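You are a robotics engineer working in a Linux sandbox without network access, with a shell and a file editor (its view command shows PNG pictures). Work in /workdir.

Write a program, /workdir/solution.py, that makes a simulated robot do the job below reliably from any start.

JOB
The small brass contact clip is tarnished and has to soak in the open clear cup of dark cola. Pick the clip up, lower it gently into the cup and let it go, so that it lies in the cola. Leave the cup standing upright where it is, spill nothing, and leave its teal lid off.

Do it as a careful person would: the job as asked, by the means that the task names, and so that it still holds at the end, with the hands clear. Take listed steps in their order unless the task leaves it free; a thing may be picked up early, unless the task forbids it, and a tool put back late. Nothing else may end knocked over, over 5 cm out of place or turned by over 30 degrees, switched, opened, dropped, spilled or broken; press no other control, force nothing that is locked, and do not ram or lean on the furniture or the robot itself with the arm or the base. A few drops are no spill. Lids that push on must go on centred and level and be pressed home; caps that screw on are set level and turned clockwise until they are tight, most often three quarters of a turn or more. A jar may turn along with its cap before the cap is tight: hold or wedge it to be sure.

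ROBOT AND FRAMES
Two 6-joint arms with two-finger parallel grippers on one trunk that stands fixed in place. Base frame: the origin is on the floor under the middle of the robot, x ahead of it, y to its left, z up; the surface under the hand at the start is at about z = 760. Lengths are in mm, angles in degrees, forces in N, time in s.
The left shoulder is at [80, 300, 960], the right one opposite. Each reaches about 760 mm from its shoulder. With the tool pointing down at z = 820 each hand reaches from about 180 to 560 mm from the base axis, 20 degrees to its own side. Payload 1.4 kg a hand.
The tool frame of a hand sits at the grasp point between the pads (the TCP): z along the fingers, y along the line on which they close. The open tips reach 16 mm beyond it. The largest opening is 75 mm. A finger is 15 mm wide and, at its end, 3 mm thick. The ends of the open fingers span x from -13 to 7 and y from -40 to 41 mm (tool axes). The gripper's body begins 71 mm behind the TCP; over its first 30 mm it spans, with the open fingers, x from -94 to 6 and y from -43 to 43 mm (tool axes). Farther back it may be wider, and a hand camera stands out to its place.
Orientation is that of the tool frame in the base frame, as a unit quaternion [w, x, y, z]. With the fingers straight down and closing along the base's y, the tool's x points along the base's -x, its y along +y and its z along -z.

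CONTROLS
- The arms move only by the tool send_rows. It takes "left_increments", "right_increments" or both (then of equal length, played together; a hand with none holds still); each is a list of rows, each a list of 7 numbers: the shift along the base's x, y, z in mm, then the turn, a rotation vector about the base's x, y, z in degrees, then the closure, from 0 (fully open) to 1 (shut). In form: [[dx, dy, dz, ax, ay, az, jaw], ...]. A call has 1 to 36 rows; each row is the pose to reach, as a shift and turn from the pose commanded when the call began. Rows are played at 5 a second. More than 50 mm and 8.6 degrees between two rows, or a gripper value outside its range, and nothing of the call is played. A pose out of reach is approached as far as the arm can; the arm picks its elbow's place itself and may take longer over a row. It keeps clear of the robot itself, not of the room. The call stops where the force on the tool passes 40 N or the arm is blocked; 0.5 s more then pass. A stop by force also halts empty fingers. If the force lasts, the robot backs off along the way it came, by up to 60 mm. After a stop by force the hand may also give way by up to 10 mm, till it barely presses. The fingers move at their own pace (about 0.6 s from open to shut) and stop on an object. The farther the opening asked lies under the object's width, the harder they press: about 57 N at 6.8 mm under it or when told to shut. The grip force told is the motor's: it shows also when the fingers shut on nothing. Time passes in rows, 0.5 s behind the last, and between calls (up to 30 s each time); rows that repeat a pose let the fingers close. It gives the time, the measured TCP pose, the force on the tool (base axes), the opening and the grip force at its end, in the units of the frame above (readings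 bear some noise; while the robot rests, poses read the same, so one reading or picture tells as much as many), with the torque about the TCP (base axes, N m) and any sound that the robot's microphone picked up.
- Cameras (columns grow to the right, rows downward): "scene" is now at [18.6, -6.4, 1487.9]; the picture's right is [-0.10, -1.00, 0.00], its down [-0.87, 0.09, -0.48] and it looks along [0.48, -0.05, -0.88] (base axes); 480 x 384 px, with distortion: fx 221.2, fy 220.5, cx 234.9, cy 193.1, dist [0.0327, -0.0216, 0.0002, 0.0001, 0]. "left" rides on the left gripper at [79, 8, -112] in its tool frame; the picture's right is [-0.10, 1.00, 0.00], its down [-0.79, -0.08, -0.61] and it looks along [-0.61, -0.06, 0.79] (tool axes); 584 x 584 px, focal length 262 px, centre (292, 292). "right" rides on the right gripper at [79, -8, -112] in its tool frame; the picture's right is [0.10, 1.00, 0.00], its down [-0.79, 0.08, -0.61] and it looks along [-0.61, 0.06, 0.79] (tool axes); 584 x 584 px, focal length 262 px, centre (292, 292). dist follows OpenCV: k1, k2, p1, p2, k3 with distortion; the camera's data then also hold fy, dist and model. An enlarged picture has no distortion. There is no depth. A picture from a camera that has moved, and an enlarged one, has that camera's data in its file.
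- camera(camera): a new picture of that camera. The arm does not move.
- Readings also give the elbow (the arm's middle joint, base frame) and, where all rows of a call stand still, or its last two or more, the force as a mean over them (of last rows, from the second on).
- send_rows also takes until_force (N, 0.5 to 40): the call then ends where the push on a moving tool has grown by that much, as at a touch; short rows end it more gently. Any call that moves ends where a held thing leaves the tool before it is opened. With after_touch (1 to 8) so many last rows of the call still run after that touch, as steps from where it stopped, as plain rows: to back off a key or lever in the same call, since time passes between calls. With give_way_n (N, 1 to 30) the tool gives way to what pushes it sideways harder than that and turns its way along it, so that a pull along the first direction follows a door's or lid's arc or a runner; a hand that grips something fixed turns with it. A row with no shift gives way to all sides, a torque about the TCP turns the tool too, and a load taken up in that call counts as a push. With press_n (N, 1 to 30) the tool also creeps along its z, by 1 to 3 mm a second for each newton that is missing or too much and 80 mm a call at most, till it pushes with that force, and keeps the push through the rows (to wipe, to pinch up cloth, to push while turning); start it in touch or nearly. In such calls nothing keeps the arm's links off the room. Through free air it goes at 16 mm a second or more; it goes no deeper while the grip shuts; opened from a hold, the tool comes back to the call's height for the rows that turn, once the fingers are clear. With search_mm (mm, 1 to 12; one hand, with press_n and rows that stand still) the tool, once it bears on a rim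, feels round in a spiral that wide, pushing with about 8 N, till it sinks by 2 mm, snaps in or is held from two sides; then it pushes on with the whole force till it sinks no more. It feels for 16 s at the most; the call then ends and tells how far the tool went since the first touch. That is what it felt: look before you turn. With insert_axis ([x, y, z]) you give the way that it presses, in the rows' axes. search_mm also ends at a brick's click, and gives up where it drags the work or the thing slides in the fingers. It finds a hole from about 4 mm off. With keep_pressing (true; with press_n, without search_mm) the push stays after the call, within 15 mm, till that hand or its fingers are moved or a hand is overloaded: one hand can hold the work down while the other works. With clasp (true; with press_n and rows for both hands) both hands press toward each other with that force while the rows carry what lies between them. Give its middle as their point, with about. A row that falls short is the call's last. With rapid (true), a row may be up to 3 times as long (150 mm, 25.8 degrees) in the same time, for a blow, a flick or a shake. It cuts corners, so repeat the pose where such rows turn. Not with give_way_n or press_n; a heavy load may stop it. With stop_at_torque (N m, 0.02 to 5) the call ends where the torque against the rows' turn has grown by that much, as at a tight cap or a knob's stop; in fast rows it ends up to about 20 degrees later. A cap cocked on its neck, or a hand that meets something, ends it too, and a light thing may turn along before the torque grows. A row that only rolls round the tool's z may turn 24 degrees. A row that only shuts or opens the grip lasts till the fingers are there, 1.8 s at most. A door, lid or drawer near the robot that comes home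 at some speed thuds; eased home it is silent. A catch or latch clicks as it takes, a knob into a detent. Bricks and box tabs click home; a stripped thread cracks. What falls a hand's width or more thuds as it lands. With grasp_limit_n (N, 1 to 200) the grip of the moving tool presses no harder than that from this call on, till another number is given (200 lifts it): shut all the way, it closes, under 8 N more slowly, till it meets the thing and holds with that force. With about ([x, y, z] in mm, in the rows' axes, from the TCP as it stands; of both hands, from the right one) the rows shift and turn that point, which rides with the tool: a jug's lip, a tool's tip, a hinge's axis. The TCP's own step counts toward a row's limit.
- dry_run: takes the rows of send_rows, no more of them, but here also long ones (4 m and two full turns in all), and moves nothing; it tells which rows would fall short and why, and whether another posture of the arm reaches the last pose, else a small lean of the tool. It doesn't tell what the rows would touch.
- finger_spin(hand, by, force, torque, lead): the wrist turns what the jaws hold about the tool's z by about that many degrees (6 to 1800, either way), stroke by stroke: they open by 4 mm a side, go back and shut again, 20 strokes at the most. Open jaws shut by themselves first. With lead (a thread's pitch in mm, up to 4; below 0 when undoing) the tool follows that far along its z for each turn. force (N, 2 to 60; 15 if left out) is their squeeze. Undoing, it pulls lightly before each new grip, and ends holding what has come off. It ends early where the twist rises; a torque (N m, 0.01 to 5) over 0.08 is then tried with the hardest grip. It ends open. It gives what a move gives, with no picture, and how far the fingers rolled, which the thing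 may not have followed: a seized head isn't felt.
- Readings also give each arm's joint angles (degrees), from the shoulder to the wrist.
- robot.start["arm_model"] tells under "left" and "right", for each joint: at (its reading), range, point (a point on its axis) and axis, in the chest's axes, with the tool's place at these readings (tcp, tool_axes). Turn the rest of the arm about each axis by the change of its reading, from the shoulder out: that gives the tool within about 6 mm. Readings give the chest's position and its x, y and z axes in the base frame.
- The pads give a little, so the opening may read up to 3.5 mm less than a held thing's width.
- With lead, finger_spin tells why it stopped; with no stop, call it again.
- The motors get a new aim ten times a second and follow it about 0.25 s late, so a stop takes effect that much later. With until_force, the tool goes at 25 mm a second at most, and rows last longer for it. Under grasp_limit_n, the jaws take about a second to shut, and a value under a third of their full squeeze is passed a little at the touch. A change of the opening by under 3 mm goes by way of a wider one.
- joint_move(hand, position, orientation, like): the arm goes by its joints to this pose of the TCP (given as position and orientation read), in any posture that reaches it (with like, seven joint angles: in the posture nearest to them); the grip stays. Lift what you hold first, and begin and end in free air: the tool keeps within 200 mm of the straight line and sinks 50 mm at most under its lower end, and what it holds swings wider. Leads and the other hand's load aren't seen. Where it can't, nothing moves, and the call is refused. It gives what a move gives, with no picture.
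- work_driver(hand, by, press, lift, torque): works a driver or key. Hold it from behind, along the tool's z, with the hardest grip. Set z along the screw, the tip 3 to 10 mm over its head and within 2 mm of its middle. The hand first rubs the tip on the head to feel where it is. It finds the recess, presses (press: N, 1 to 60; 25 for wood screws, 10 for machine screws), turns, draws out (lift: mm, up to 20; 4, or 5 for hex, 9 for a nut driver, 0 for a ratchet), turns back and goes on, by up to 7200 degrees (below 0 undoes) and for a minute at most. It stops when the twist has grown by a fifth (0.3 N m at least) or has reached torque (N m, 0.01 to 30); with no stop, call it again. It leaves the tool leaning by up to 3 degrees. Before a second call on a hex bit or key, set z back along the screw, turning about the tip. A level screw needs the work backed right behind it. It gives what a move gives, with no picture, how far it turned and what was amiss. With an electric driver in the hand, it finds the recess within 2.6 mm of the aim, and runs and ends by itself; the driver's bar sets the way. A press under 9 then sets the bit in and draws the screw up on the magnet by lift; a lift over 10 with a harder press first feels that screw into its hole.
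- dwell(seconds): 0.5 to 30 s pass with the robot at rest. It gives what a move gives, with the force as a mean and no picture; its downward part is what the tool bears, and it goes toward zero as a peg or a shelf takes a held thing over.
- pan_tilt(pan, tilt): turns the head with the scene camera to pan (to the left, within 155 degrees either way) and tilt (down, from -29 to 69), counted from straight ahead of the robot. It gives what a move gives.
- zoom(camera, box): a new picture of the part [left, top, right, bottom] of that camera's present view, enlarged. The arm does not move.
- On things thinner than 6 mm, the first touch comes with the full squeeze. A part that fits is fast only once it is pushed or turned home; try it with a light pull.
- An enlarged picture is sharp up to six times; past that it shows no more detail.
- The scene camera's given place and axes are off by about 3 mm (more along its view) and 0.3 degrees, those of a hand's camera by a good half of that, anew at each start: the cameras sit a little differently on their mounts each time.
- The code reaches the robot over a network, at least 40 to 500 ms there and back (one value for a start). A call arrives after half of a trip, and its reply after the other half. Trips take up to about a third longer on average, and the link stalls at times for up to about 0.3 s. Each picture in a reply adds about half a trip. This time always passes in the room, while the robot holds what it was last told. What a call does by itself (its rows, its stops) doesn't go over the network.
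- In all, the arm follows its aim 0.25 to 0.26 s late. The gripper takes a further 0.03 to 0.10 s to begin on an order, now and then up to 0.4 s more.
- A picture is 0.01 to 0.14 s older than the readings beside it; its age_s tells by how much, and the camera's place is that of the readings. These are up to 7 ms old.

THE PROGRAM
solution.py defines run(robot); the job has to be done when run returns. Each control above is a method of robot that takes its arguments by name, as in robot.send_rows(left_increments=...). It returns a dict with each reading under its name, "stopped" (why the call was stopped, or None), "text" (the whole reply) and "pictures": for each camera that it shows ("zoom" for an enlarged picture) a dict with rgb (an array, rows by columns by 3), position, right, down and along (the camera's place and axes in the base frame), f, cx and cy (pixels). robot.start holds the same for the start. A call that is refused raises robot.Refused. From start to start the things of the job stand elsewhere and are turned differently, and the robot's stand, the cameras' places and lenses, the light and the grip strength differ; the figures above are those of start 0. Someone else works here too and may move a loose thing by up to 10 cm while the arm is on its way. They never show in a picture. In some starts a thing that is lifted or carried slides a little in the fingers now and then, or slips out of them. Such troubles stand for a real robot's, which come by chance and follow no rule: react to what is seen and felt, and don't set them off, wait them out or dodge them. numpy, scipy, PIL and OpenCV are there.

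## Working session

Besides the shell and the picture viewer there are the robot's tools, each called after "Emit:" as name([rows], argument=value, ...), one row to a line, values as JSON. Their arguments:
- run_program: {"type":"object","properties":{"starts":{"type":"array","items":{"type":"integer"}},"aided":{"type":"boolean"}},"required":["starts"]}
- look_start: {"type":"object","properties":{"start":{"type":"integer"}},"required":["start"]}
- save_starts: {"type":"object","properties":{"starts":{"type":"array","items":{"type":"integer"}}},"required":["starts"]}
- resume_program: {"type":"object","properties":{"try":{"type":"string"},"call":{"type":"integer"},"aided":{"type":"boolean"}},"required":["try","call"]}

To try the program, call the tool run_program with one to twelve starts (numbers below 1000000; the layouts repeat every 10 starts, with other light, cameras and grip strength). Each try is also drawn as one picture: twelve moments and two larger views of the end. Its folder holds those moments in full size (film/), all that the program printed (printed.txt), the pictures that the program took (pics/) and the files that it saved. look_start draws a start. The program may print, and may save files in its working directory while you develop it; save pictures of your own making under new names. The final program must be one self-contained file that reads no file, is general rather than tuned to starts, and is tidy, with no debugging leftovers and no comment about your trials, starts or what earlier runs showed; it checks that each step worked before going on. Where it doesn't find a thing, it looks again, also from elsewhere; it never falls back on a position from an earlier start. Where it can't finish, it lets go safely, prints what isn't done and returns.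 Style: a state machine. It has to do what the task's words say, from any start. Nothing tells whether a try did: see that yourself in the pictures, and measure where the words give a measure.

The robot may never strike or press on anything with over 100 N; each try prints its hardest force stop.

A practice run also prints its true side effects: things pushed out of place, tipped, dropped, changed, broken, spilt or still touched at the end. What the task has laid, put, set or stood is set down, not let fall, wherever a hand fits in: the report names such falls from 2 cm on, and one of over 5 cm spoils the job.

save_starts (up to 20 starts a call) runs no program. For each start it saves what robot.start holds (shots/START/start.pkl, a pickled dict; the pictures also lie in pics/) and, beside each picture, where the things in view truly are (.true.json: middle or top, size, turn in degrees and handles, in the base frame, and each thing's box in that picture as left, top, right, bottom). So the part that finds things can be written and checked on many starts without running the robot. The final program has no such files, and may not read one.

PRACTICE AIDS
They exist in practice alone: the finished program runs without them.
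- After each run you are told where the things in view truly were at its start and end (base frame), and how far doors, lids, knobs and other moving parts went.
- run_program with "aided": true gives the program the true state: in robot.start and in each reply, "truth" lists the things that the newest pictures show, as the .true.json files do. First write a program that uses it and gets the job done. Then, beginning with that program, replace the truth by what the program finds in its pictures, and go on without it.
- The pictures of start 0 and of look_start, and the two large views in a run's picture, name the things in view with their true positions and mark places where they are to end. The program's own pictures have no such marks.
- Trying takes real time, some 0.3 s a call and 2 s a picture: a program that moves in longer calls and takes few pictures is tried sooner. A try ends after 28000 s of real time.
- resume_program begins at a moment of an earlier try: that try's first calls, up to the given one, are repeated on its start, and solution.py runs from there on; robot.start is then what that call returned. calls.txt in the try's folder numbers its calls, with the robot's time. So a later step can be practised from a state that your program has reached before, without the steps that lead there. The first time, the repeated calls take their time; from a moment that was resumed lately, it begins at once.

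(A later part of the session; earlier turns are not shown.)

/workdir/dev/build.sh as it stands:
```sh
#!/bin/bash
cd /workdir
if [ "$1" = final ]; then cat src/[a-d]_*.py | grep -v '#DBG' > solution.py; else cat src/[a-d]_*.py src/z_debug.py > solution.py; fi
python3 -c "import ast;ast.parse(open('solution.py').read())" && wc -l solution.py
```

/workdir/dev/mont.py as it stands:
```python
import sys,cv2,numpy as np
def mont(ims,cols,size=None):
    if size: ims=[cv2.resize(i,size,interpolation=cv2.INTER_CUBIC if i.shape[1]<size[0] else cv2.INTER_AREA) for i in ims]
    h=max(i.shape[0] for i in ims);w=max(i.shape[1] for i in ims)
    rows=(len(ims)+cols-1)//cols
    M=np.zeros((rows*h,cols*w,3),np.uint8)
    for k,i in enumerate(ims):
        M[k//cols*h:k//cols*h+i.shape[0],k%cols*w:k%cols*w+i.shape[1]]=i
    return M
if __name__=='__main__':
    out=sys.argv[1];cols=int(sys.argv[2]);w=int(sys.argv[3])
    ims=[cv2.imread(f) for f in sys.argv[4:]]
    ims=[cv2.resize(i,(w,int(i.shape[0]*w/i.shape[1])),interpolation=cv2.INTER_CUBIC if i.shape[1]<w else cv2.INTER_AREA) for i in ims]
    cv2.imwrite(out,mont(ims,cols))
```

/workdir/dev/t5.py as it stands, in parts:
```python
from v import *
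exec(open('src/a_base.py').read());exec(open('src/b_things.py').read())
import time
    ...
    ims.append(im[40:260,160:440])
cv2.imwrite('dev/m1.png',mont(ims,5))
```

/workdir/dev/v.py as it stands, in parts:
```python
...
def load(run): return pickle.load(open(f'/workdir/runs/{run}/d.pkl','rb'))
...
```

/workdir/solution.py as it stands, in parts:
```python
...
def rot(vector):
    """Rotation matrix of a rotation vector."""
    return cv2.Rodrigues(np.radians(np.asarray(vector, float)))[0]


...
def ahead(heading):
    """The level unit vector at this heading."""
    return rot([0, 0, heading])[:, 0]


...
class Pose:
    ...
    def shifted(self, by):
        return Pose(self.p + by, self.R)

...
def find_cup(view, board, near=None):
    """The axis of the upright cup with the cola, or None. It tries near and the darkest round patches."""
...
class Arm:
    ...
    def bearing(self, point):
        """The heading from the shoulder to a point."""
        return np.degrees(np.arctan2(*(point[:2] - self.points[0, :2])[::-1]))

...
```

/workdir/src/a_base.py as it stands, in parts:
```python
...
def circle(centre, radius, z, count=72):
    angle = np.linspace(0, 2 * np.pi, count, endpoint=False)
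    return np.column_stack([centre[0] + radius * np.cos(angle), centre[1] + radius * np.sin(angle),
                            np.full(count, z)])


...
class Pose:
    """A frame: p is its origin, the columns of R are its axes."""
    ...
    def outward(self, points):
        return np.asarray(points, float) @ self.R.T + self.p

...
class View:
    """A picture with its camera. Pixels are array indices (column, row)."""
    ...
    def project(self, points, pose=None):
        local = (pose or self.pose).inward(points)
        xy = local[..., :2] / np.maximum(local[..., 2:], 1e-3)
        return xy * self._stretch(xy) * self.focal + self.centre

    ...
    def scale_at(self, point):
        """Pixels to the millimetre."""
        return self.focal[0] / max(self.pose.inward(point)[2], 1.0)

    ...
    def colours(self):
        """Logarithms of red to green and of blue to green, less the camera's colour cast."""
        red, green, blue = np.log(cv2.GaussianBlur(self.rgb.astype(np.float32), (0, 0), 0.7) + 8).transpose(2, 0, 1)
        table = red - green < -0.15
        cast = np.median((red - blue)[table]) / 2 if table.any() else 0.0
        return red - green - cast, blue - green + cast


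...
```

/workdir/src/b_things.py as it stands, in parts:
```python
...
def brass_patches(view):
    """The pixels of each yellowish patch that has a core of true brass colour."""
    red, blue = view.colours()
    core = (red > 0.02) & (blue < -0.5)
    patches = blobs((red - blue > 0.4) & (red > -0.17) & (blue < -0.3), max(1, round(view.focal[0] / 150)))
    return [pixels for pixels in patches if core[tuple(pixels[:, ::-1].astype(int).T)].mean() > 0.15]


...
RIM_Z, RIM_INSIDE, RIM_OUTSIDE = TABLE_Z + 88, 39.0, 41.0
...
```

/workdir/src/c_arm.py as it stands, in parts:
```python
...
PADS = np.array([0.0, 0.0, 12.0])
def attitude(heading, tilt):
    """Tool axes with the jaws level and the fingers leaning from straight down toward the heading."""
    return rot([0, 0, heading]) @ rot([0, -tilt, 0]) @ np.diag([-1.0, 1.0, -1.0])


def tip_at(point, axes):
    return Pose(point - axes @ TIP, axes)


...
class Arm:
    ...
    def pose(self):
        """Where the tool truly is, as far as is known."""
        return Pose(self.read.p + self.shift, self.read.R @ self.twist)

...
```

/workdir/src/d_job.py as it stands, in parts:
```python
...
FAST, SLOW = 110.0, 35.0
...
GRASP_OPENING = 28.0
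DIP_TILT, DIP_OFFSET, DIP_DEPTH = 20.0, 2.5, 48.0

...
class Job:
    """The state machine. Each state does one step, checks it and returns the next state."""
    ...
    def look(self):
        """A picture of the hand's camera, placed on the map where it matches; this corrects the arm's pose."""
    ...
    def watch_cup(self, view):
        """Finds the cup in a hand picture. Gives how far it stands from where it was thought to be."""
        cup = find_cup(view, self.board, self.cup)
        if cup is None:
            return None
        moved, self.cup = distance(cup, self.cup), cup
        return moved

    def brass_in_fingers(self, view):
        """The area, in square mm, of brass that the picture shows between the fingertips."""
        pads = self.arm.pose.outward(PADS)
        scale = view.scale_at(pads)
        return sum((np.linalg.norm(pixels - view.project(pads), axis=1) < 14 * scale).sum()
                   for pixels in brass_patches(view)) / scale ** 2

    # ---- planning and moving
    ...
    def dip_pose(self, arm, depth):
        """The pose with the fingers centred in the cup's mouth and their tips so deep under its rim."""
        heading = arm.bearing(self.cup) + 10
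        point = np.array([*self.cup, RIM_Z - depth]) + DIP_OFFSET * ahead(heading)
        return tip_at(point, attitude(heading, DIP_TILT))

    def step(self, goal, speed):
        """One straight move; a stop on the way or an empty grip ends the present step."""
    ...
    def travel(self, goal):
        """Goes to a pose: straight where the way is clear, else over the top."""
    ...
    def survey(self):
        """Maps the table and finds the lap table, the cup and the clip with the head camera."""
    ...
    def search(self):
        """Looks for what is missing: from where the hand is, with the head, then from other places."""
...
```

View /workdir/runs/008_start3/film.png

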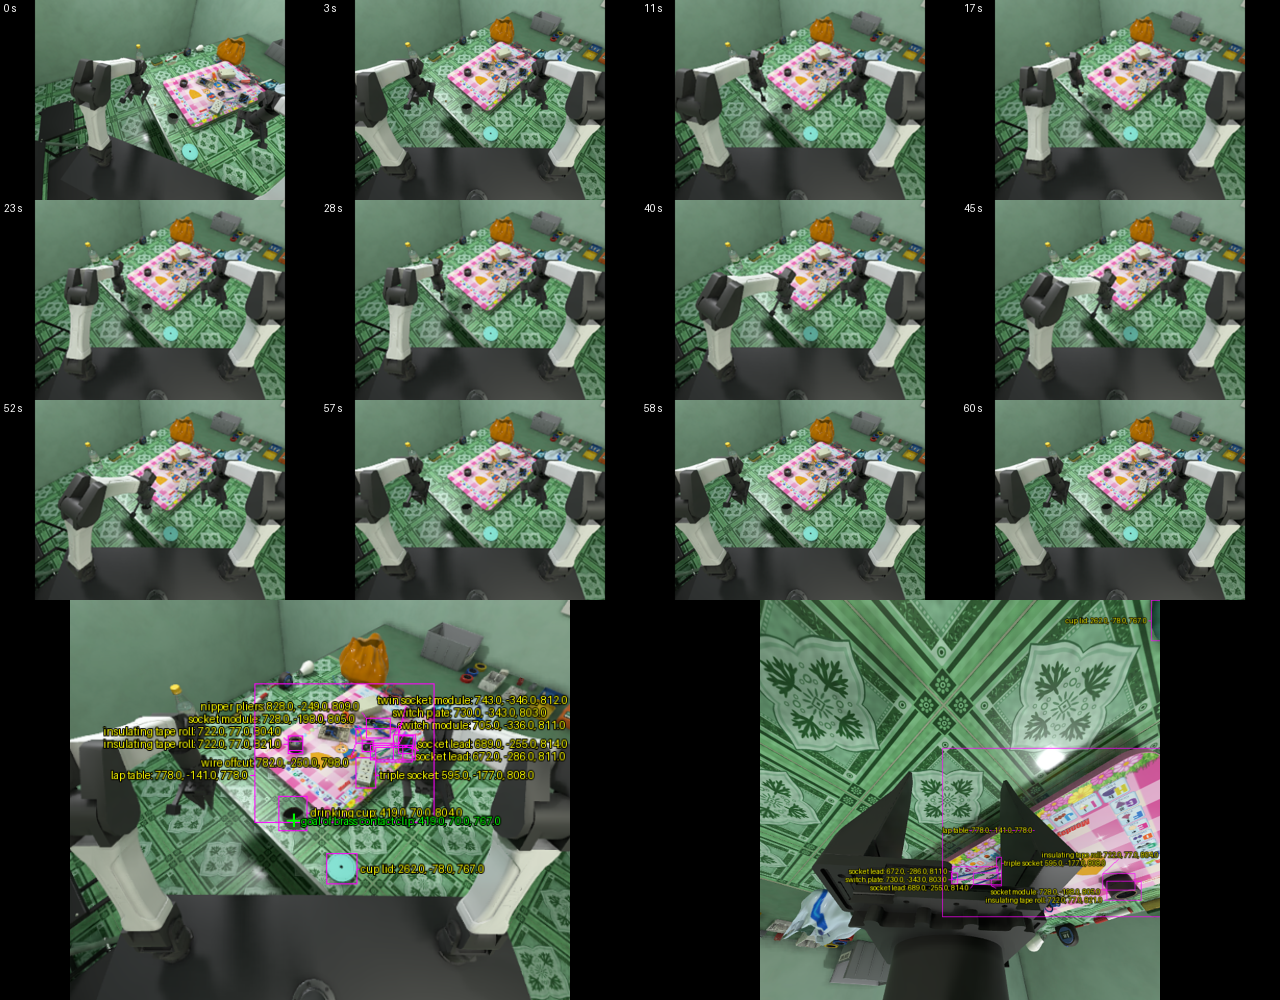

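```bash
cd /workdir; cat > dev/show.py <<'E'
import sys,pickle,cv2,numpy as np
sys.path.insert(0,'dev')
from mont import mont
exec(open('src/a_base.py').read());exec(open('src/b_things.py').read());exec(open('src/c_arm.py').read())
def getview(v):
    V=View.__new__(View);V.rgb=v['rgb'];V.pose=V.stated=Pose(*v['cam']);V.focal=v['f'];V.centre=v['c'];V.radial=np.zeros(2);V.size=np.array(V.rgb.shape[1::-1]);return V
if __name__=='__main__':
    half=int(sys.argv[1]);cols=int(sys.argv[2]);ims=[]
    for a in sys.argv[3:]:
        run,idx=a.split(':');D=pickle.load(open(f'runs/{run}/views.pkl','rb'))
        for i in idx.split(','):
            v=D['views'][int(i)];V=getview(v);T=Pose(*v['tool']);u=V.project(T.outward(PADS));k=180/half
            x0,y0=u-half
            im=cv2.warpAffine(v['rgb'][...,::-1].copy(),np.array([[k,0,-x0*k],[0,k,-y0*k]]),(360,360),flags=cv2.INTER_CUBIC)
            im=(255*(im/255.)**.75).astype(np.uint8)
            if T.p[2]>790 and v['cup'] is not None:
                for p in V.project(circle(v['cup'],RIM_INSIDE,RIM_Z)): cv2.circle(im,tuple(((p-[x0,y0])*k).round().astype(int)),1,(0,0,255),-1)
            im=im[::-1,::-1].copy()
            cv2.putText(im,f'{run[4:]}:{i}',(3,14),0,.5,(0,255,255));ims.append(im)
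    cv2.imwrite('dev/m1.png',mont(ims,cols))
E
python3 dev/show.py 45 4 008_start3:4,5,11,12 && cp dev/m1.png dev/m2.png && python3 dev/show.py 200 4 008_start3:7,8,10,11 && python3 dev/mont.py dev/m1.png 1 1440 dev/m2.png dev/m1.png
```

```text
(no output)
```

View /workdir/dev/m1.png

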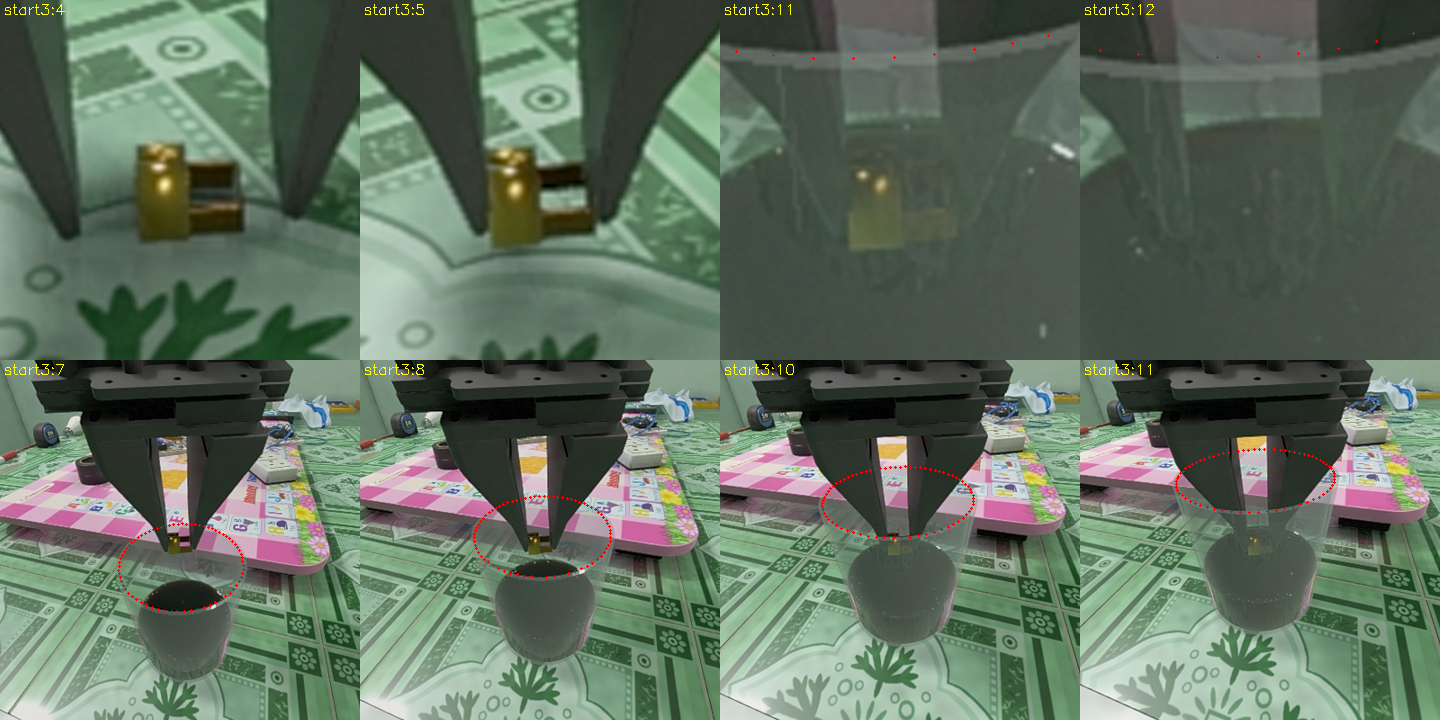

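```bash
cd /workdir; cat > dev/t9.py <<'E'
import sys;sys.path.insert(0,'dev')
from show import *
np.set_printoptions(precision=2,suppress=True,linewidth=170)
z=np.arange(15.5,-55,-.5)
back=np.interp(z,[-54,-48,-42,-32,-17,3,16],[-94,-76,-63,-50,-36,-16,-5.5])
for w in (16,20):
  for depth in (42,45,48):
    o=[]
    for tilt in (10,15,20,25):
        half=w/2+np.interp(z,[-50,-10,16],[23.5,7,2.2])
        r=[]
        for tb in (1,.35):
            P=np.vstack([np.c_[6.5+0*z,half,z],np.c_[back,w/2+tb*(half-w/2),z]])
            best=[]
            for off in np.arange(-12,16,.5):
                W=tip_at(np.array([off,0,-depth]),attitude(0,tilt)).outward(P);m=W[:,2]<.5
                best.append((39-np.hypot(W[m,0],W[m,1]).max(),off))
            r.append('%.1f@%.0f'%max(best))
        o.append('t%d '%tilt+' '.join(r))
    print(w,depth,' | '.join(o))
D=pickle.load(open('runs/008_start3/views.pkl','rb'))
for i in (4,5,6,7,8,9,10,11,12):
    v=D['views'][i];V=getview(v);T=Pose(*v['tool']);p=T.outward(PADS);k=V.scale_at(p);u=V.project(p)
    red,blue=V.colours();yy,xx=np.mgrid[:584,:584];r=np.hypot(xx-u[0],yy-u[1])/k
    y=(red-blue)[r<12];print(i,np.percentile(y,[10,30,50,80,90,97,100]),np.percentile(blue[r<12],[0,3,10,20,50]))
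E
python3 dev/t9.py
```

```text
16 42 t10 7.9@-8 9.5@-5 | t15 8.1@-2 9.7@0 | t20 8.3@3 9.5@5 | t25 8.0@8 9.1@10
16 45 t10 6.2@-8 8.0@-6 | t15 6.6@-2 8.1@0 | t20 6.7@3 7.9@5 | t25 6.2@8 7.4@10
16 48 t10 4.4@-9 6.4@-6 | t15 4.9@-3 6.5@-0 | t20 5.1@3 6.5@6 | t25 4.5@9 5.6@11
20 42 t10 6.4@-8 8.2@-4 | t15 6.9@-2 8.4@0 | t20 7.0@4 8.1@6 | t25 6.6@8 7.7@10
20 45 t10 4.8@-8 6.7@-5 | t15 5.2@-2 6.8@0 | t20 5.2@4 6.6@6 | t25 4.9@9 6.0@11
20 48 t10 2.9@-9 5.1@-6 | t15 3.5@-2 5.2@0 | t20 3.5@4 5.2@6 | t25 3.0@10 4.4@12
4 [-0.03 -0.01  0.02  0.94  1.24  1.41  1.7 ] [-1.51 -1.28 -1.09 -0.8  -0.26]
5 [-0.    0.02  0.08  0.8   1.19  1.41  1.75] [-1.51 -1.27 -1.09 -0.74 -0.29]
6 [-0.01  0.08  0.12  0.65  1.07  1.32  1.72] [-1.51 -1.26 -1.   -0.54 -0.1 ]
7 [0.04 0.1  0.21 0.79 1.18 1.39 1.74] [-1.54 -1.3  -1.09 -0.65 -0.15]
8 [0.02 0.11 0.18 0.83 1.18 1.4  1.78] [-1.56 -1.31 -1.11 -0.73 -0.23]
9 [0.02 0.05 0.07 0.26 0.38 0.82 1.39] [-1.21 -0.71 -0.47 -0.34 -0.21]
10 [0.03 0.05 0.07 0.23 0.35 0.46 1.08] [-0.91 -0.5  -0.42 -0.31 -0.21]
11 [0.01 0.03 0.05 0.21 0.33 0.41 0.58] [-0.53 -0.48 -0.41 -0.31 -0.22]
12 [0.01 0.02 0.02 0.04 0.08 0.12 0.19] [-0.26 -0.23 -0.22 -0.21 -0.19]
```

```bash
cd /workdir; sed -i 's/DIP_TILT, DIP_OFFSET, DIP_DEPTH = 20.0, 2.5, 48.0/DIP_TILT, DIP_OFFSET, DIP_DEPTH = 20.0, 5.0, 45.0/' src/d_job.py; dev/build.sh; cat >> solution.py <<'E'
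def run(robot):
    J=Job(robot);J.survey();a=J.arm;a.jaw=1-19/75
    J.travel(J.dip_pose(a,-35));J.watch_cup(J.look())
    for d in (14,36,45): J.step(J.dip_pose(a,d),SLOW);J.watch_cup(J.look())
    h=a.bearing(J.cup)+10
    for dirn in (180,0,90,-90):
        for k in (6,11):
            J.step(J.dip_pose(a,45).shifted(k*ahead(h+dirn)),15);c=J.cup.copy();J.watch_cup(J.look())
            print(dirn,k,'tip-cup',(a.tip-[*J.cup,RIM_Z])@rot([0,0,h]),'cup moved',np.r_[J.cup-c,0]@rot([0,0,h]),'%.2f'%find_cup.dbg[-1][2])
        J.step(J.dip_pose(a,45),15);c=J.cup.copy();J.watch_cup(J.look());print('  back: cup moved',np.r_[J.cup-c,0]@rot([0,0,h]))
    J.step(J.dip_pose(a,-35),SLOW)
E
```

```text
1045 solution.py
```

Emit:
run_program(starts=[8])

```text
start 8: the program ran to its end; ended at 43 s after 41 calls; force stops 0; side effects: none; picture: runs/009_start8/film.png
truly, at the start (base frame, mm): drinking cup middle [542.0, 74.0, 804.0], turned 58.0 degrees; cup lid middle [403.0, -78.0, 767.0], turned -45.0 degrees; triple socket middle [736.0, -177.0, 808.0], turned -17.0 degrees; socket lead middle [813.0, -286.0, 811.0]; socket lead middle [831.0, -255.0, 814.0]
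truly, at the end (base frame, mm): brass contact clip middle [586.0, 197.0, 765.0], turned 30.0 degrees; drinking cup middle [547.0, 77.0, 804.0], turned 60.0 degrees; cup lid middle [403.0, -78.0, 767.0], turned -45.0 degrees; insulating tape roll middle [863.0, 77.0, 821.0], turned -5.0 degrees; triple socket middle [736.0, -177.0, 808.0], turned -17.0 degrees; insulating tape roll middle [863.0, 77.0, 804.0], turned -45.0 degrees; socket lead middle [813.0, -286.0, 811.0]; wired module middle [946.0, -50.0, 808.0], turned -12.0 degrees; wired module middle [941.0, -74.0, 808.0], turned -12.0 degrees; socket module middle [869.0, -198.0, 805.0], turned -40.0 degrees; socket plate middle [941.0, -74.0, 801.0], turned -12.0 degrees; socket lead middle [831.0, -255.0, 814.0]; lap table middle [919.0, -141.0, 778.0], turned -45.0 degrees
180 6 tip-cup [  1.1   1.9 -44.3] cup moved [-0.2  0.4  0. ] 0.84
180 11 tip-cup [ -3.2  -0.5 -43.1] cup moved [-0.8  1.1  0. ] 0.87
  back: cup moved [-0.   0.1  0. ]
0 6 tip-cup [  9.2  -0.6 -44.4] cup moved [0.6 0.2 0. ] 0.89
0 11 tip-cup [ 11.4  -0.5 -44.1] cup moved [ 4.9 -0.   0. ] 0.85
  back: cup moved [-1.6  0.6  0. ]
90 6 tip-cup [  4.5   3.9 -46.4] cup moved [-0.1 -0.   0. ] 0.85
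90 11 tip-cup [  4.6   5.6 -44.1] cup moved [-0.5  2.9  0. ] 0.87
  back: cup moved [0.4 1.4 0. ]
-90 6 tip-cup [  4.   -4.5 -45.6] cup moved [-0.   0.2  0. ] 0.87
-90 11 tip-cup [  4.8  -6.5 -44.6] cup moved [ 1.3 -2.4  0. ] 0.89
  back: cup moved [-0.1 -0.7  0. ]
```

```bash
cd /workdir; python3 - <<'E'
s=open('src/d_job.py').read()
s=s.replace("20.0, 5.0, 45.0","20.0, 4.0, 46.0")
s=s.replace('''        """The area, in square mm, of brass that the picture shows between the fingertips."""
        pads = self.arm.pose.outward(PADS)
        scale = view.scale_at(pads)
        return sum((np.linalg.norm(pixels - view.project(pads), axis=1) < 14 * scale).sum()
                   for pixels in brass_patches(view)) / scale ** 2
''','''        """The area, in square mm, of brass between the fingertips; it may be paled by the cup's wall."""
        pads = self.arm.pose.outward(PADS)
        scale = view.scale_at(pads)
        red, blue = view.colours()
        pixels = np.argwhere((red - blue > 0.22) & (blue < -0.2))[:, ::-1]
        return (np.linalg.norm(pixels - view.project(pads), axis=1) < 12 * scale).sum() / scale ** 2
''')
open('src/d_job.py','w').write(s)
E
dev/build.sh
cat > dev/sum.py <<'E'
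import sys,glob,re
for d in sorted(glob.glob(f'runs/{sys.argv[1]}_*'),key=lambda x:int(x.split('start')[1])):
    L=open(d+'/log.txt').read().split('\n');o=[]
    for l in L:
        if l.startswith('=='): o.append(l.split()[1][:6]+(l[l.index('['):].replace('.','').replace('  ',' ') if l.split()[1]=='grip' else ''))
        elif 'jaw' in l: o.append('w'+l.split()[3])
        elif 'brass' in l: o.append('b%d'%float(l.split()[1]))
        elif 'moved' in l:
            m=l.split()[-1]
            if m=='None' or float(m)>2: o.append('<%s %s>'%(l.split()[0],m))
        elif l.startswith('  look') and l.split()[2]=='False': o.append('NOLOC')
        elif l.startswith('  move') and not l.rstrip().endswith(']'): o.append('STOP:'+l[l.rindex(']')+2:][:40])
        elif 'Error' in l: o.append(l)
    ws=[float(re.search(r' w (\S+)',l).group(1)) for l in L if l.startswith('  move')]
    n=[int(l.split()[2]) for l in L if l.startswith('  look') and l.split()[2]!='False']
    print(d[9:],' '.join(o),'| looks',len(n),'min',min(n,default=0))
E
```

```text
1046 solution.py
```

Emit:
run_program(starts=[100,101,102,104,105,106,107,108,109])

```text
start 100: the program ran to its end; ended at 22 s after 15 calls; force stops 0; side effects: none; picture: runs/010_start100/film.png
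truly, at the start (base frame, mm): brass contact clip middle [599.0, 216.0, 765.0], turned 88.0 degrees; drinking cup middle [398.0, 121.0, 804.0], turned -64.0 degrees; triple socket middle [595.0, -177.0, 808.0], turned -17.0 degrees; socket lead middle [672.0, -286.0, 811.0]; cup lid middle [262.0, -78.0, 767.0], turned -45.0 degrees; socket lead middle [689.0, -255.0, 814.0]; switch module middle [705.0, -336.0, 811.0], turned -14.0 degrees; long screw middle [712.0, -221.0, 798.0], turned -51.0 degrees; switch plate middle [730.0, -343.0, 803.0], turned -14.0 degrees; socket module middle [728.0, -198.0, 805.0], turned -40.0 degrees; twin socket module middle [743.0, -346.0, 812.0], turned -14.0 degrees; insulating tape roll middle [722.0, 77.0, 821.0], turned -5.0 degrees; wire offcut middle [782.0, -250.0, 798.0]; insulating tape roll middle [722.0, 77.0, 804.0], turned -45.0 degrees; lap table middle [778.0, -141.0, 778.0], turned -45.0 degrees; nipper pliers middle [828.0, -249.0, 809.0], turned -33.0 degrees
truly, at the end (base frame, mm): brass contact clip middle [611.0, 154.0, 765.0], turned 85.0 degrees; drinking cup middle [398.0, 121.0, 804.0], turned -64.0 degrees; triple socket middle [595.0, -177.0, 808.0], turned -17.0 degrees; socket lead middle [672.0, -286.0, 811.0]; cup lid middle [262.0, -78.0, 767.0], turned -45.0 degrees; socket lead middle [689.0, -255.0, 814.0]; switch module middle [705.0, -336.0, 811.0], turned -14.0 degrees; switch plate middle [730.0, -343.0, 803.0], turned -14.0 degrees; socket module middle [728.0, -198.0, 805.0], turned -40.0 degrees; twin socket module middle [743.0, -346.0, 812.0], turned -14.0 degrees; insulating tape roll middle [722.0, 77.0, 821.0], turned -5.0 degrees; wire offcut middle [782.0, -250.0, 798.0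]; insulating tape roll middle [722.0, 77.0, 804.0], turned -45.0 degrees; lap table middle [778.0, -141.0, 778.0], turned -45.0 degrees; nipper pliers middle [828.0, -249.0, 809.0], turned -33.0 degrees; silver-side wire tail middle [769.0, -70.0, 823.0]
Not done: the clip is not in the cola, for no grasp reaches the clip.

start 101: the program ran to its end; ended at 45 s after 41 calls; force stops 0; side effects: none; picture: runs/010_start101/film.png
truly, at the start (base frame, mm): drinking cup middle [357.0, 37.0, 804.0], turned -94.0 degrees; triple socket middle [595.0, -177.0, 808.0], turned -17.0 degrees; cup lid middle [262.0, -78.0, 767.0], turned -45.0 degrees; socket lead middle [672.0, -286.0, 811.0]; socket lead middle [689.0, -255.0, 814.0]; switch module middle [705.0, -336.0, 811.0], turned -14.0 degrees; switch plate middle [730.0, -343.0, 803.0], turned -14.0 degrees; socket module middle [728.0, -198.0, 805.0], turned -40.0 degrees; twin socket module middle [743.0, -346.0, 812.0], turned -14.0 degrees; wire offcut middle [782.0, -250.0, 798.0]; insulating tape roll middle [722.0, 77.0, 821.0], turned -5.0 degrees; insulating tape roll middle [722.0, 77.0, 804.0], turned -45.0 degrees; lap table middle [778.0, -141.0, 778.0], turned -45.0 degrees; nipper pliers middle [828.0, -249.0, 809.0], turned -33.0 degrees; silver-side wire tail middle [769.0, -70.0, 823.0]
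truly, at the end (base frame, mm): drinking cup middle [357.0, 38.0, 804.0], turned -94.0 degrees; triple socket middle [595.0, -177.0, 808.0], turned -17.0 degrees; cup lid middle [262.0, -78.0, 767.0], turned -45.0 degrees; socket lead middle [672.0, -286.0, 811.0]; socket lead middle [689.0, -255.0, 814.0]; switch module middle [705.0, -336.0, 811.0], turned -14.0 degrees; switch plate middle [730.0, -343.0, 803.0], turned -14.0 degrees; socket module middle [728.0, -198.0, 805.0], turned -40.0 degrees; twin socket module middle [743.0, -346.0, 812.0], turned -14.0 degrees; wire offcut middle [782.0, -250.0, 798.0]; insulating tape roll middle [722.0, 77.0, 821.0], turned -5.0 degrees; insulating tape roll middle [722.0, 77.0, 804.0], turned -45.0 degrees; lap table middle [778.0, -141.0, 778.0], turned -45.0 degrees; nipper pliers middle [828.0, -249.0, 809.0], turned -33.0 degrees
Done: the clip was let go in the cola and the cup stands where it stood.

start 102: the program ran to its end; ended at 48 s after 43 calls; force stops 0; side effects: none; picture: runs/010_start102/film.png
truly, at the start (base frame, mm): brass contact clip middle [453.0, 190.0, 765.0], turned 102.0 degrees; drinking cup middle [386.0, 98.0, 804.0], turned -164.0 degrees; triple socket middle [630.0, -142.0, 808.0], turned -17.0 degrees; cup lid middle [297.0, -42.0, 767.0], turned -45.0 degrees; socket lead middle [707.0, -251.0, 811.0]; socket lead middle [725.0, -220.0, 814.0]; switch module middle [740.0, -301.0, 811.0], turned -14.0 degrees; jumper wire middle [753.0, -331.0, 824.0]; jumper wire middle [764.0, -315.0, 825.0]; long screw middle [747.0, -186.0, 798.0], turned -51.0 degrees; switch plate middle [765.0, -307.0, 803.0], turned -14.0 degrees; twin socket module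 middle [778.0, -311.0, 812.0], turned -14.0 degrees; socket module middle [763.0, -163.0, 805.0], turned -40.0 degrees; insulating tape roll middle [757.0, 112.0, 821.0], turned -5.0 degrees; insulating tape roll middle [757.0, 112.0, 804.0], turned -45.0 degrees; wire offcut middle [817.0, -215.0, 798.0]
truly, at the end (base frame, mm): drinking cup middle [386.0, 98.0, 804.0], turned -164.0 degrees; triple socket middle [630.0, -142.0, 808.0], turned -17.0 degrees; cup lid middle [297.0, -42.0, 767.0], turned -45.0 degrees; socket lead middle [707.0, -251.0, 811.0]; socket lead middle [725.0, -220.0, 814.0]; switch module middle [740.0, -301.0, 811.0], turned -14.0 degrees; switch plate middle [765.0, -307.0, 803.0], turned -14.0 degrees; twin socket module middle [778.0, -311.0, 812.0], turned -14.0 degrees; socket module middle [763.0, -163.0, 805.0], turned -40.0 degrees; insulating tape roll middle [757.0, 112.0, 821.0], turned -5.0 degrees; insulating tape roll middle [757.0, 112.0, 804.0], turned -45.0 degrees; wire offcut middle [817.0, -215.0, 798.0]; wire scrap middle [789.0, -477.0, 762.0]
Done: the clip was let go in the cola and the cup stands where it stood.

start 104: the program ran to its end; ended at 59 s after 41 calls; force stops 0; side effects: none; picture: runs/010_start104/film.png
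truly, at the start (base frame, mm): brass contact clip middle [660.0, 284.0, 765.0], turned -74.0 degrees; drinking cup middle [450.0, 174.0, 804.0], turned -2.0 degrees; cup lid middle [332.0, -7.0, 767.0], turned -45.0 degrees; triple socket middle [665.0, -106.0, 808.0], turned -17.0 degrees; socket lead middle [743.0, -215.0, 811.0]; switch module middle [776.0, -266.0, 811.0], turned -14.0 degrees; socket lead middle [760.0, -184.0, 814.0]; jumper wire middle [788.0, -295.0, 824.0]; jumper wire middle [799.0, -280.0, 825.0]; switch plate middle [800.0, -272.0, 803.0], turned -14.0 degrees; long screw middle [782.0, -151.0, 798.0], turned -51.0 degrees; twin socket module middle [813.0, -275.0, 812.0], turned -14.0 degrees; insulating tape roll middle [793.0, 147.0, 821.0], turned -5.0 degrees; insulating tape roll middle [792.0, 148.0, 804.0], turned -45.0 degrees; socket module middle [798.0, -127.0, 805.0], turned -40.0 degrees
truly, at the end (base frame, mm): drinking cup middle [450.0, 174.0, 804.0], turned -2.0 degrees; cup lid middle [332.0, -7.0, 767.0], turned -45.0 degrees; triple socket middle [665.0, -106.0, 808.0], turned -17.0 degrees; socket lead middle [743.0, -215.0, 811.0]; switch module middle [776.0, -266.0, 811.0], turned -14.0 degrees; socket lead middle [760.0, -184.0, 814.0]; jumper wire middle [788.0, -295.0, 824.0]; jumper wire middle [799.0, -280.0, 825.0]; switch plate middle [800.0, -272.0, 803.0], turned -14.0 degrees; twin socket module middle [813.0, -275.0, 812.0], turned -14.0 degrees; insulating tape roll middle [793.0, 147.0, 821.0], turned -5.0 degrees; insulating tape roll middle [792.0, 148.0, 804.0], turned -45.0 degrees; socket module middle [798.0, -127.0, 805.0], turned -40.0 degrees
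Done: the clip was let go in the cola and the cup stands where it stood.

start 105: the program ran to its end; ended at 63 s after 59 calls; force stops 0; side effects: none; picture: runs/010_start105/film.png
truly, at the start (base frame, mm): brass contact clip middle [606.0, 270.0, 765.0], turned -53.0 degrees; drinking cup middle [418.0, 142.0, 804.0], turned -103.0 degrees; triple socket middle [595.0, -177.0, 808.0], turned -17.0 degrees; cup lid middle [262.0, -78.0, 767.0], turned -45.0 degrees; socket lead middle [672.0, -286.0, 811.0]; socket lead middle [689.0, -255.0, 814.0]; switch module middle [705.0, -336.0, 811.0], turned -14.0 degrees; switch plate middle [730.0, -343.0, 803.0], turned -14.0 degrees; socket module middle [728.0, -198.0, 805.0], turned -40.0 degrees; twin socket module middle [743.0, -346.0, 812.0], turned -14.0 degrees; insulating tape roll middle [722.0, 77.0, 821.0], turned -5.0 degrees; wire offcut middle [782.0, -250.0, 798.0]; insulating tape roll middle [722.0, 77.0, 804.0], turned -45.0 degrees; lap table middle [778.0, -141.0, 778.0], turned -45.0 degrees; nipper pliers middle [828.0, -249.0, 809.0], turned -33.0 degrees; silver-side wire tail middle [769.0, -70.0, 823.0]
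truly, at the end (base frame, mm): drinking cup middle [418.0, 142.0, 804.0], turned -103.0 degrees; triple socket middle [595.0, -177.0, 808.0], turned -17.0 degrees; cup lid middle [262.0, -78.0, 767.0], turned -45.0 degrees; socket lead middle [672.0, -286.0, 811.0]; socket lead middle [689.0, -255.0, 814.0]; switch module middle [705.0, -336.0, 811.0], turned -14.0 degrees; jumper wire middle [717.0, -366.0, 824.0]; jumper wire middle [729.0, -350.0, 825.0]; switch plate middle [730.0, -343.0, 803.0], turned -14.0 degrees; socket module middle [728.0, -198.0, 805.0], turned -40.0 degrees; twin socket module middle [743.0, -346.0, 812.0], turned -14.0 degrees; wire offcut middle [782.0, -250.0, 798.0]; insulating tape roll middle [722.0, 77.0, 821.0], turned -5.0 degrees; insulating tape roll middle [722.0, 77.0, 804.0], turned -45.0 degrees; lap table middle [778.0, -141.0, 778.0], turned -45.0 degrees; nipper pliers middle [828.0, -249.0, 809.0], turned -33.0 degrees
The clip is not where it was; next: search
Done: the clip was let go in the cola and the cup stands where it stood.

start 106: the program ran to its end; ended at 60 s after 45 calls; force stops 0; side effects: none; picture: runs/010_start106/film.png
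truly, at the start (base frame, mm): brass contact clip middle [601.0, 178.0, 765.0], turned 18.0 degrees; drinking cup middle [495.0, -4.0, 804.0], turned -64.0 degrees; cup lid middle [403.0, -78.0, 767.0], turned -45.0 degrees; triple socket middle [736.0, -177.0, 808.0], turned -17.0 degrees; socket lead middle [813.0, -286.0, 811.0]; socket lead middle [831.0, -255.0, 814.0]
truly, at the end (base frame, mm): drinking cup middle [495.0, -4.0, 804.0], turned -64.0 degrees; cup lid middle [403.0, -78.0, 767.0], turned -45.0 degrees; triple socket middle [736.0, -177.0, 808.0], turned -17.0 degrees; socket lead middle [813.0, -286.0, 811.0]; socket lead middle [831.0, -255.0, 814.0]
Done: the clip was let go in the cola and the cup stands where it stood.

start 107: the program ran to its end; ended at 98 s after 61 calls; force stops 0; side effects: none; picture: runs/010_start107/film.png
truly, at the start (base frame, mm): drinking cup middle [359.0, 62.0, 804.0], turned 24.0 degrees; triple socket middle [595.0, -177.0, 808.0], turned -17.0 degrees; cup lid middle [262.0, -78.0, 767.0], turned -45.0 degrees; socket lead middle [672.0, -286.0, 811.0]; socket lead middle [689.0, -255.0, 814.0]; switch module middle [705.0, -336.0, 811.0], turned -14.0 degrees; switch plate middle [730.0, -343.0, 803.0], turned -14.0 degrees; socket module middle [728.0, -198.0, 805.0], turned -40.0 degrees; twin socket module middle [743.0, -346.0, 812.0], turned -14.0 degrees; wire offcut middle [782.0, -250.0, 798.0]; insulating tape roll middle [722.0, 77.0, 821.0], turned -5.0 degrees; insulating tape roll middle [722.0, 77.0, 804.0], turned -45.0 degrees; lap table middle [778.0, -141.0, 778.0], turned -45.0 degrees; nipper pliers middle [828.0, -249.0, 809.0], turned -33.0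 degrees; silver-side wire tail middle [769.0, -70.0, 823.0]
truly, at the end (base frame, mm): brass contact clip middle [544.0, 154.0, 765.0], turned 112.0 degrees; drinking cup middle [359.0, 62.0, 804.0], turned 24.0 degrees; triple socket middle [595.0, -177.0, 808.0], turned -17.0 degrees; cup lid middle [262.0, -78.0, 767.0], turned -45.0 degrees; socket lead middle [672.0, -286.0, 811.0]; socket lead middle [689.0, -255.0, 814.0]; switch module middle [705.0, -336.0, 811.0], turned -14.0 degrees; switch plate middle [730.0, -343.0, 803.0], turned -14.0 degrees; socket module middle [728.0, -198.0, 805.0], turned -40.0 degrees; twin socket module middle [743.0, -346.0, 812.0], turned -14.0 degrees; wire offcut middle [782.0, -250.0, 798.0]; insulating tape roll middle [722.0, 77.0, 821.0], turned -5.0 degrees; insulating tape roll middle [722.0, 77.0, 804.0], turned -45.0 degrees; lap table middle [778.0, -141.0, 778.0], turned -45.0 degrees; nipper pliers middle [828.0, -249.0, 809.0], turned -33.0 degrees
Not done: the clip is not in the cola, for the step 'close_in' kept failing.

start 108: the program ran to its end; ended at 66 s after 55 calls; force stops 0; side effects: none; picture: runs/010_start108/film.png
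truly, at the start (base frame, mm): drinking cup middle [542.0, 74.0, 804.0], turned 58.0 degrees; cup lid middle [403.0, -78.0, 767.0], turned -45.0 degrees; triple socket middle [736.0, -177.0, 808.0], turned -17.0 degrees; socket lead middle [813.0, -286.0, 811.0]; socket lead middle [831.0, -255.0, 814.0]
truly, at the end (base frame, mm): brass contact clip middle [586.0, 197.0, 765.0], turned 30.0 degrees; drinking cup middle [542.0, 74.0, 804.0], turned 58.0 degrees; cup lid middle [403.0, -78.0, 767.0], turned -45.0 degrees; triple socket middle [736.0, -177.0, 808.0], turned -17.0 degrees; socket lead middle [813.0, -286.0, 811.0]; socket lead middle [831.0, -255.0, 814.0]
truly, parts that move: folding leg turns from 0 (shut) to 100 (open) degrees: 0 at the start, 0 to 0 on the way, 0 at the end
Not done: the clip is not in the cola, for the step 'close_in' kept failing.

start 109: the program ran to its end; ended at 51 s after 41 calls; force stops 0; side effects: none; picture: runs/010_start109/film.png
truly, at the start (base frame, mm): drinking cup middle [407.0, 64.0, 804.0], turned -66.0 degrees; triple socket middle [595.0, -177.0, 808.0], turned -17.0 degrees; socket lead middle [672.0, -286.0, 811.0]; cup lid middle [262.0, -78.0, 767.0], turned -45.0 degrees; socket lead middle [689.0, -255.0, 814.0]; switch module middle [705.0, -336.0, 811.0], turned -14.0 degrees; jumper wire middle [717.0, -366.0, 824.0]; switch plate middle [730.0, -343.0, 803.0], turned -14.0 degrees; socket module middle [728.0, -198.0, 805.0], turned -40.0 degrees; twin socket module middle [743.0, -346.0, 812.0], turned -14.0 degrees; wire offcut middle [782.0, -250.0, 798.0]; insulating tape roll middle [722.0, 77.0, 821.0], turned -5.0 degrees; insulating tape roll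 middle [722.0, 77.0, 804.0], turned -45.0 degrees; lap table middle [778.0, -141.0, 778.0], turned -45.0 degrees; nipper pliers middle [828.0, -249.0, 809.0], turned -33.0 degrees; silver-side wire tail middle [769.0, -70.0, 823.0]
truly, at the end (base frame, mm): drinking cup middle [407.0, 64.0, 804.0], turned -66.0 degrees; triple socket middle [595.0, -177.0, 808.0], turned -17.0 degrees; socket lead middle [672.0, -286.0, 811.0]; cup lid middle [262.0, -78.0, 767.0], turned -45.0 degrees; socket lead middle [689.0, -255.0, 814.0]; switch module middle [705.0, -336.0, 811.0], turned -14.0 degrees; jumper wire middle [717.0, -366.0, 824.0]; jumper wire middle [729.0, -350.0, 825.0]; switch plate middle [730.0, -343.0, 803.0], turned -14.0 degrees; socket module middle [728.0, -198.0, 805.0], turned -40.0 degrees; twin socket module middle [743.0, -346.0, 812.0], turned -14.0 degrees; wire offcut middle [782.0, -250.0, 798.0]; insulating tape roll middle [722.0, 77.0, 821.0], turned -5.0 degrees; insulating tape roll middle [722.0, 77.0, 804.0], turned -45.0 degrees; lap table middle [778.0, -141.0, 778.0], turned -45.0 degrees; nipper pliers middle [828.0, -249.0, 809.0], turned -33.0 degrees
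truly, parts that move: folding leg turns from 0 (shut) to 100 (open) degrees: 0 at the start, 0 to 0 on the way, 0 at the end
Done: the clip was let go in the cola and the cup stands where it stood.
```

```bash
cd /workdir; python3 dev/sum.py 010; sed -n 3,34p runs/010_start107/log.txt | cut -c1-130; echo; sed -n 3,22p runs/010_start108/log.txt| cut -c1-130; echo; sed -n 6,22p runs/010_start105/log.txt| cut -c1-130
```

```text
start100 survey choose approa close_ <clip 63.5> close_ approa give_u | looks 2 min 84
start101 survey choose approa close_ stradd grip[-20 20] w14.1 b173 carry lower releas w19.5 b0 withdr check | looks 11 min 82
start102 survey choose approa close_ <clip 2.9> stradd grip[14 10] w11.2 b170 carry lower releas w17.0 b0 withdr check | looks 12 min 47
start104 survey choose approa <clip 2.1> close_ stradd grip[18 30] w11.2 b151 carry lower releas w17.1 b0 withdr check | looks 11 min 30
start105 survey choose approa close_ search choose approa close_ stradd grip[26 30] w10.9 b145 carry lower releas w17.3 b1 withdr check | looks 16 min 34
start106 survey choose approa close_ stradd grip[20 20] w13.5 b168 carry lower releas w19.8 b0 withdr check | looks 13 min 72
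start107 survey choose approa close_ stradd <clip 11.7> close_ <clip 9.0> close_ <clip 2.6> stradd <clip 4.0> <clip 7.4> close_ <clip 8.9> close_ <clip 2.4> <clip 3.6> stradd <clip 7.7> close_ <clip 9.7> close_ <clip 2.6> stradd <clip 11.4> close_ <clip 8.6> close_ <clip 2.1> <clip 9.8> close_ <clip 7.9> give_u | looks 23 min 79
start108 survey choose approa close_ <clip 9.9> close_ <clip 10.2> close_ <clip 11.4> close_ <clip 10.1> close_ <clip 4.3> stradd <clip 7.6> close_ <clip 11.1> close_ <clip 3.0> <clip 10.4> close_ <clip 10.4> close_ stradd <clip 11.8> close_ <clip 10.3> give_u | looks 21 min 77
start109 survey choose approa close_ stradd grip[-34 20] w11.5 b127 carry lower releas w17.2 b0 withdr check | looks 11 min 83
== survey None
    spot cup [360.9  58.6] clip (array([548.3, 151.7]), 296)
== choose_arm None
== approach None
  move t 8.6 tip [549.6 152.3 883. ] err [-2.2 -0.9 -1.5] 0.3 w 27.8 F [-7.3  3.8 -1.4] 
  look 0 110 shift [ 2.4  2.4 -3.1] [-4.7  0.6 -0.5] tip [548.8 154.8 878.5]
    clip [546.7 151.3] 116 fit 0.4 moved 1.6
== close_in [26. 20.]
  move t 10.7 tip [548.  151.9 817.3] err [2.4 2.  1.6] 0.2 w 27.8 F [ 1.4 -1.5 -0.9] 
  look 1 100 shift [ 2.  -0.7 -5.4] [-4.8  0.9 -0.5] tip [549.7 150.6 816.9]
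    clip [548.2 151.9] 296 fit 0.6 moved 1.6
  move t 12.4 tip [549.4 152.5 782.3] err [ 0.3 -1.1 -0.3] 0.1 w 27.8 F [ 0.1 -0.7  1.6] 
  look 2 87 shift [ 2.7 -1.  -4.2] [-4.7  0.8 -0.5] tip [550.1 151.3 783.2]
    clip [549.1 152.5] 296 fit 0.7 moved 1.0
== straddle [26. 20.]
  move t 14.3 tip [550.3 153.1 762.3] err [ 0.7 -0.8  1.3] 0.4 w 27.8 F [ 0.3 -0.9  2.1] 
  look 3 90 shift [ 2.9 -1.3 -3.9] [-4.8  0.9 -0.5] tip [550.6 152.2 763.5]
    clip [538.2 148.2] 212 fit 1.8 moved 11.7
  move t 16.4 tip [550.6 152.2 788.5] err [-1.7  1.3 -4.7] 0.5 w 27.8 F [-4.6  1.7 -1.4] 
== close_in [26. 20.]
  move t 21.4 tip [538.9 147.  817.3] err [1.5 0.1 2.1] 0.3 w 27.8 F [-7.2  1.5 -0.4] 
  look 4 96 shift [ 0.6 -0.2 -3.8] [ 0.   5.5 -2.4] tip [536.1 148.9 819.3]
    clip [547.  150.2] 124 fit 0.7 moved 9.0
== close_in [-58.  20.]
  move t 27.0 tip [548.1 151.  817.3] err [-0.1 -0.6 -0.1] 0.4 w 27.8 F [1.2 0.1 0.5] 
  look 5 91 shift [ 3.9  2.7 -2.9] [-4.7  0.  -0. ] tip [551.3 155.  818.8]
    clip [548.4 152.4] 300 fit 0.7 moved 2.6
  move t 28.7 tip [549.6 153.1 782.3] err [1.8 2.  1.7] 0.3 w 27.8 F [ 1.2 -0.6  1.3] 
  look 6 86 shift [ 2.9 -0.6 -4.1] [-4.8  0.  -0.3] tip [549.9 151.7 783. ]
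    clip [548.7 152.5] 300 fit 0.7 moved 0.3
== straddle [34. 20.]
  move t 30.6 tip [549.8 153.3 762.3] err [ 0.2 -2.2 -0. ] 0.1 w 27.8 F [-0.5 -0.2  1.7] 

== survey None
    spot cup [541.1  71.3] clip (array([585.9, 193.2]), 24)
== choose_arm None
== approach None
  move t 11.5 tip [557.  197.7 883. ] err [-1.4  1.1 -2. ] 0.5 w 28.6 F [-7.2  1.4 -1.7] 
  look 0 122 shift [-1.7 -3.   2.4] [-1.9  1.  -0.1] tip [554.2 196.5 883.2]
    clip [585.5 192.7] 32 fit 0.4 moved 0.6
== close_in [-66.  20.]
  move t 14.1 tip [586.2 191.6 817.3] err [-0.8 -1.   0.3] 0.6 w 28.6 F [-8.1 -0.2 -0.5] 
  look 1 112 shift [-2.6 -6.   1.7] [-1.8  0.6  0.3] tip [584.3 187.6 816.8]
    clip [586.5 191.4] 212 fit 0.8 moved 1.7
  move t 15.9 tip [587.2 190.2 782.3] err [1.6 0.3 2.6] 0.8 w 28.6 F [ 0.1 -1.1  1.2] 
  look 2 87 shift [-2.7 -6.1  1.9] [-1.8  0.5  0.3] tip [588.5 190.6 785.2]
    clip [581.3 199.8] 132 fit 1.9 moved 9.9
== close_in [-58.  20.]
  move t 18.0 tip [582.2 198.8 817.3] err [ 0.4 -0.5 -1.9] 0.5 w 28.6 F [ 7.4 -1.7 -0.3] 
  look 3 97 shift [-2.7 -6.6  1.4] [-1.8  0.3  0.2] tip [582.6 198.1 814.6]
    clip [586.8 191.2] 212 fit 0.8 moved 10.2
== close_in [-48.  20.]
  move t 20.1 tip [587.6 190.  817.3] err [-0.2 -1.4 -0.2] 0.1 w 28.6 F [-15.7   2.1  -1.2] 

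== approach None
  move t 10.1 tip [577.9 269.6 883. ] err [-1.3  0.1 -2.3] 0.3 w 28.4 F [-3.8  1.4 -0.7] 
  look 0 86 shift [ 1.7 -1.5 -1.6] [-0.3  0.4  0.1] tip [577.9 267.8 878.9]
    clip [607. 267.] 308 fit 0.2 moved 0.3
== close_in [42. 20.]
  move t 12.5 tip [608.1 267.8 817.3] err [1.3 1.  3.3] 0.2 w 28.4 F [-6.2  0.6 -0.7] 
  look 1 62 shift [ 1.8 -4.4 -1.6] [-0.3  0.5  0.3] tip [608.7 265.4 820.7]
== search [38. 20.]
  move t 14.9 tip [578.8 267.5 883. ] err [ 1.3 -0.2 -3.5] 0.2 w 28.4 F [ 7.7 -0.7  0.3] 
  look 2 73 shift [ 1.5 -3.3 -2.3] [-0.3  0.5  0.2] tip [579.5 267.9 878.5]
== choose_arm [38. 20.]
== approach [38. 20.]
  move t 19.8 tip [630.  340.7 883. ] err [-0.8  0.1  1.5] 0.2 w 28.4 F [-9.8 -0.1 -2.4] 
  look 3 59 shift [ 2.6 -5.6 -2.1] [0.  0.8 0.3] tip [629.4 337.8 884.7]
    clip [658.5 341.7] 296 fit 0.3 moved 0.3
== close_in [30. 30.]
  move t 22.4 tip [660.3 342.6 818.3] err [ 3.3  1.2 -1.2] 0.2 w 28.4 F [ 7.3 -0.7  0.7] 
```

```bash
cd /workdir; python3 dev/show.py 70 4 010_start107:2,3 010_start108:2,3 010_start102:1,2,3 010_start105:1
```

```text
(no output)
```

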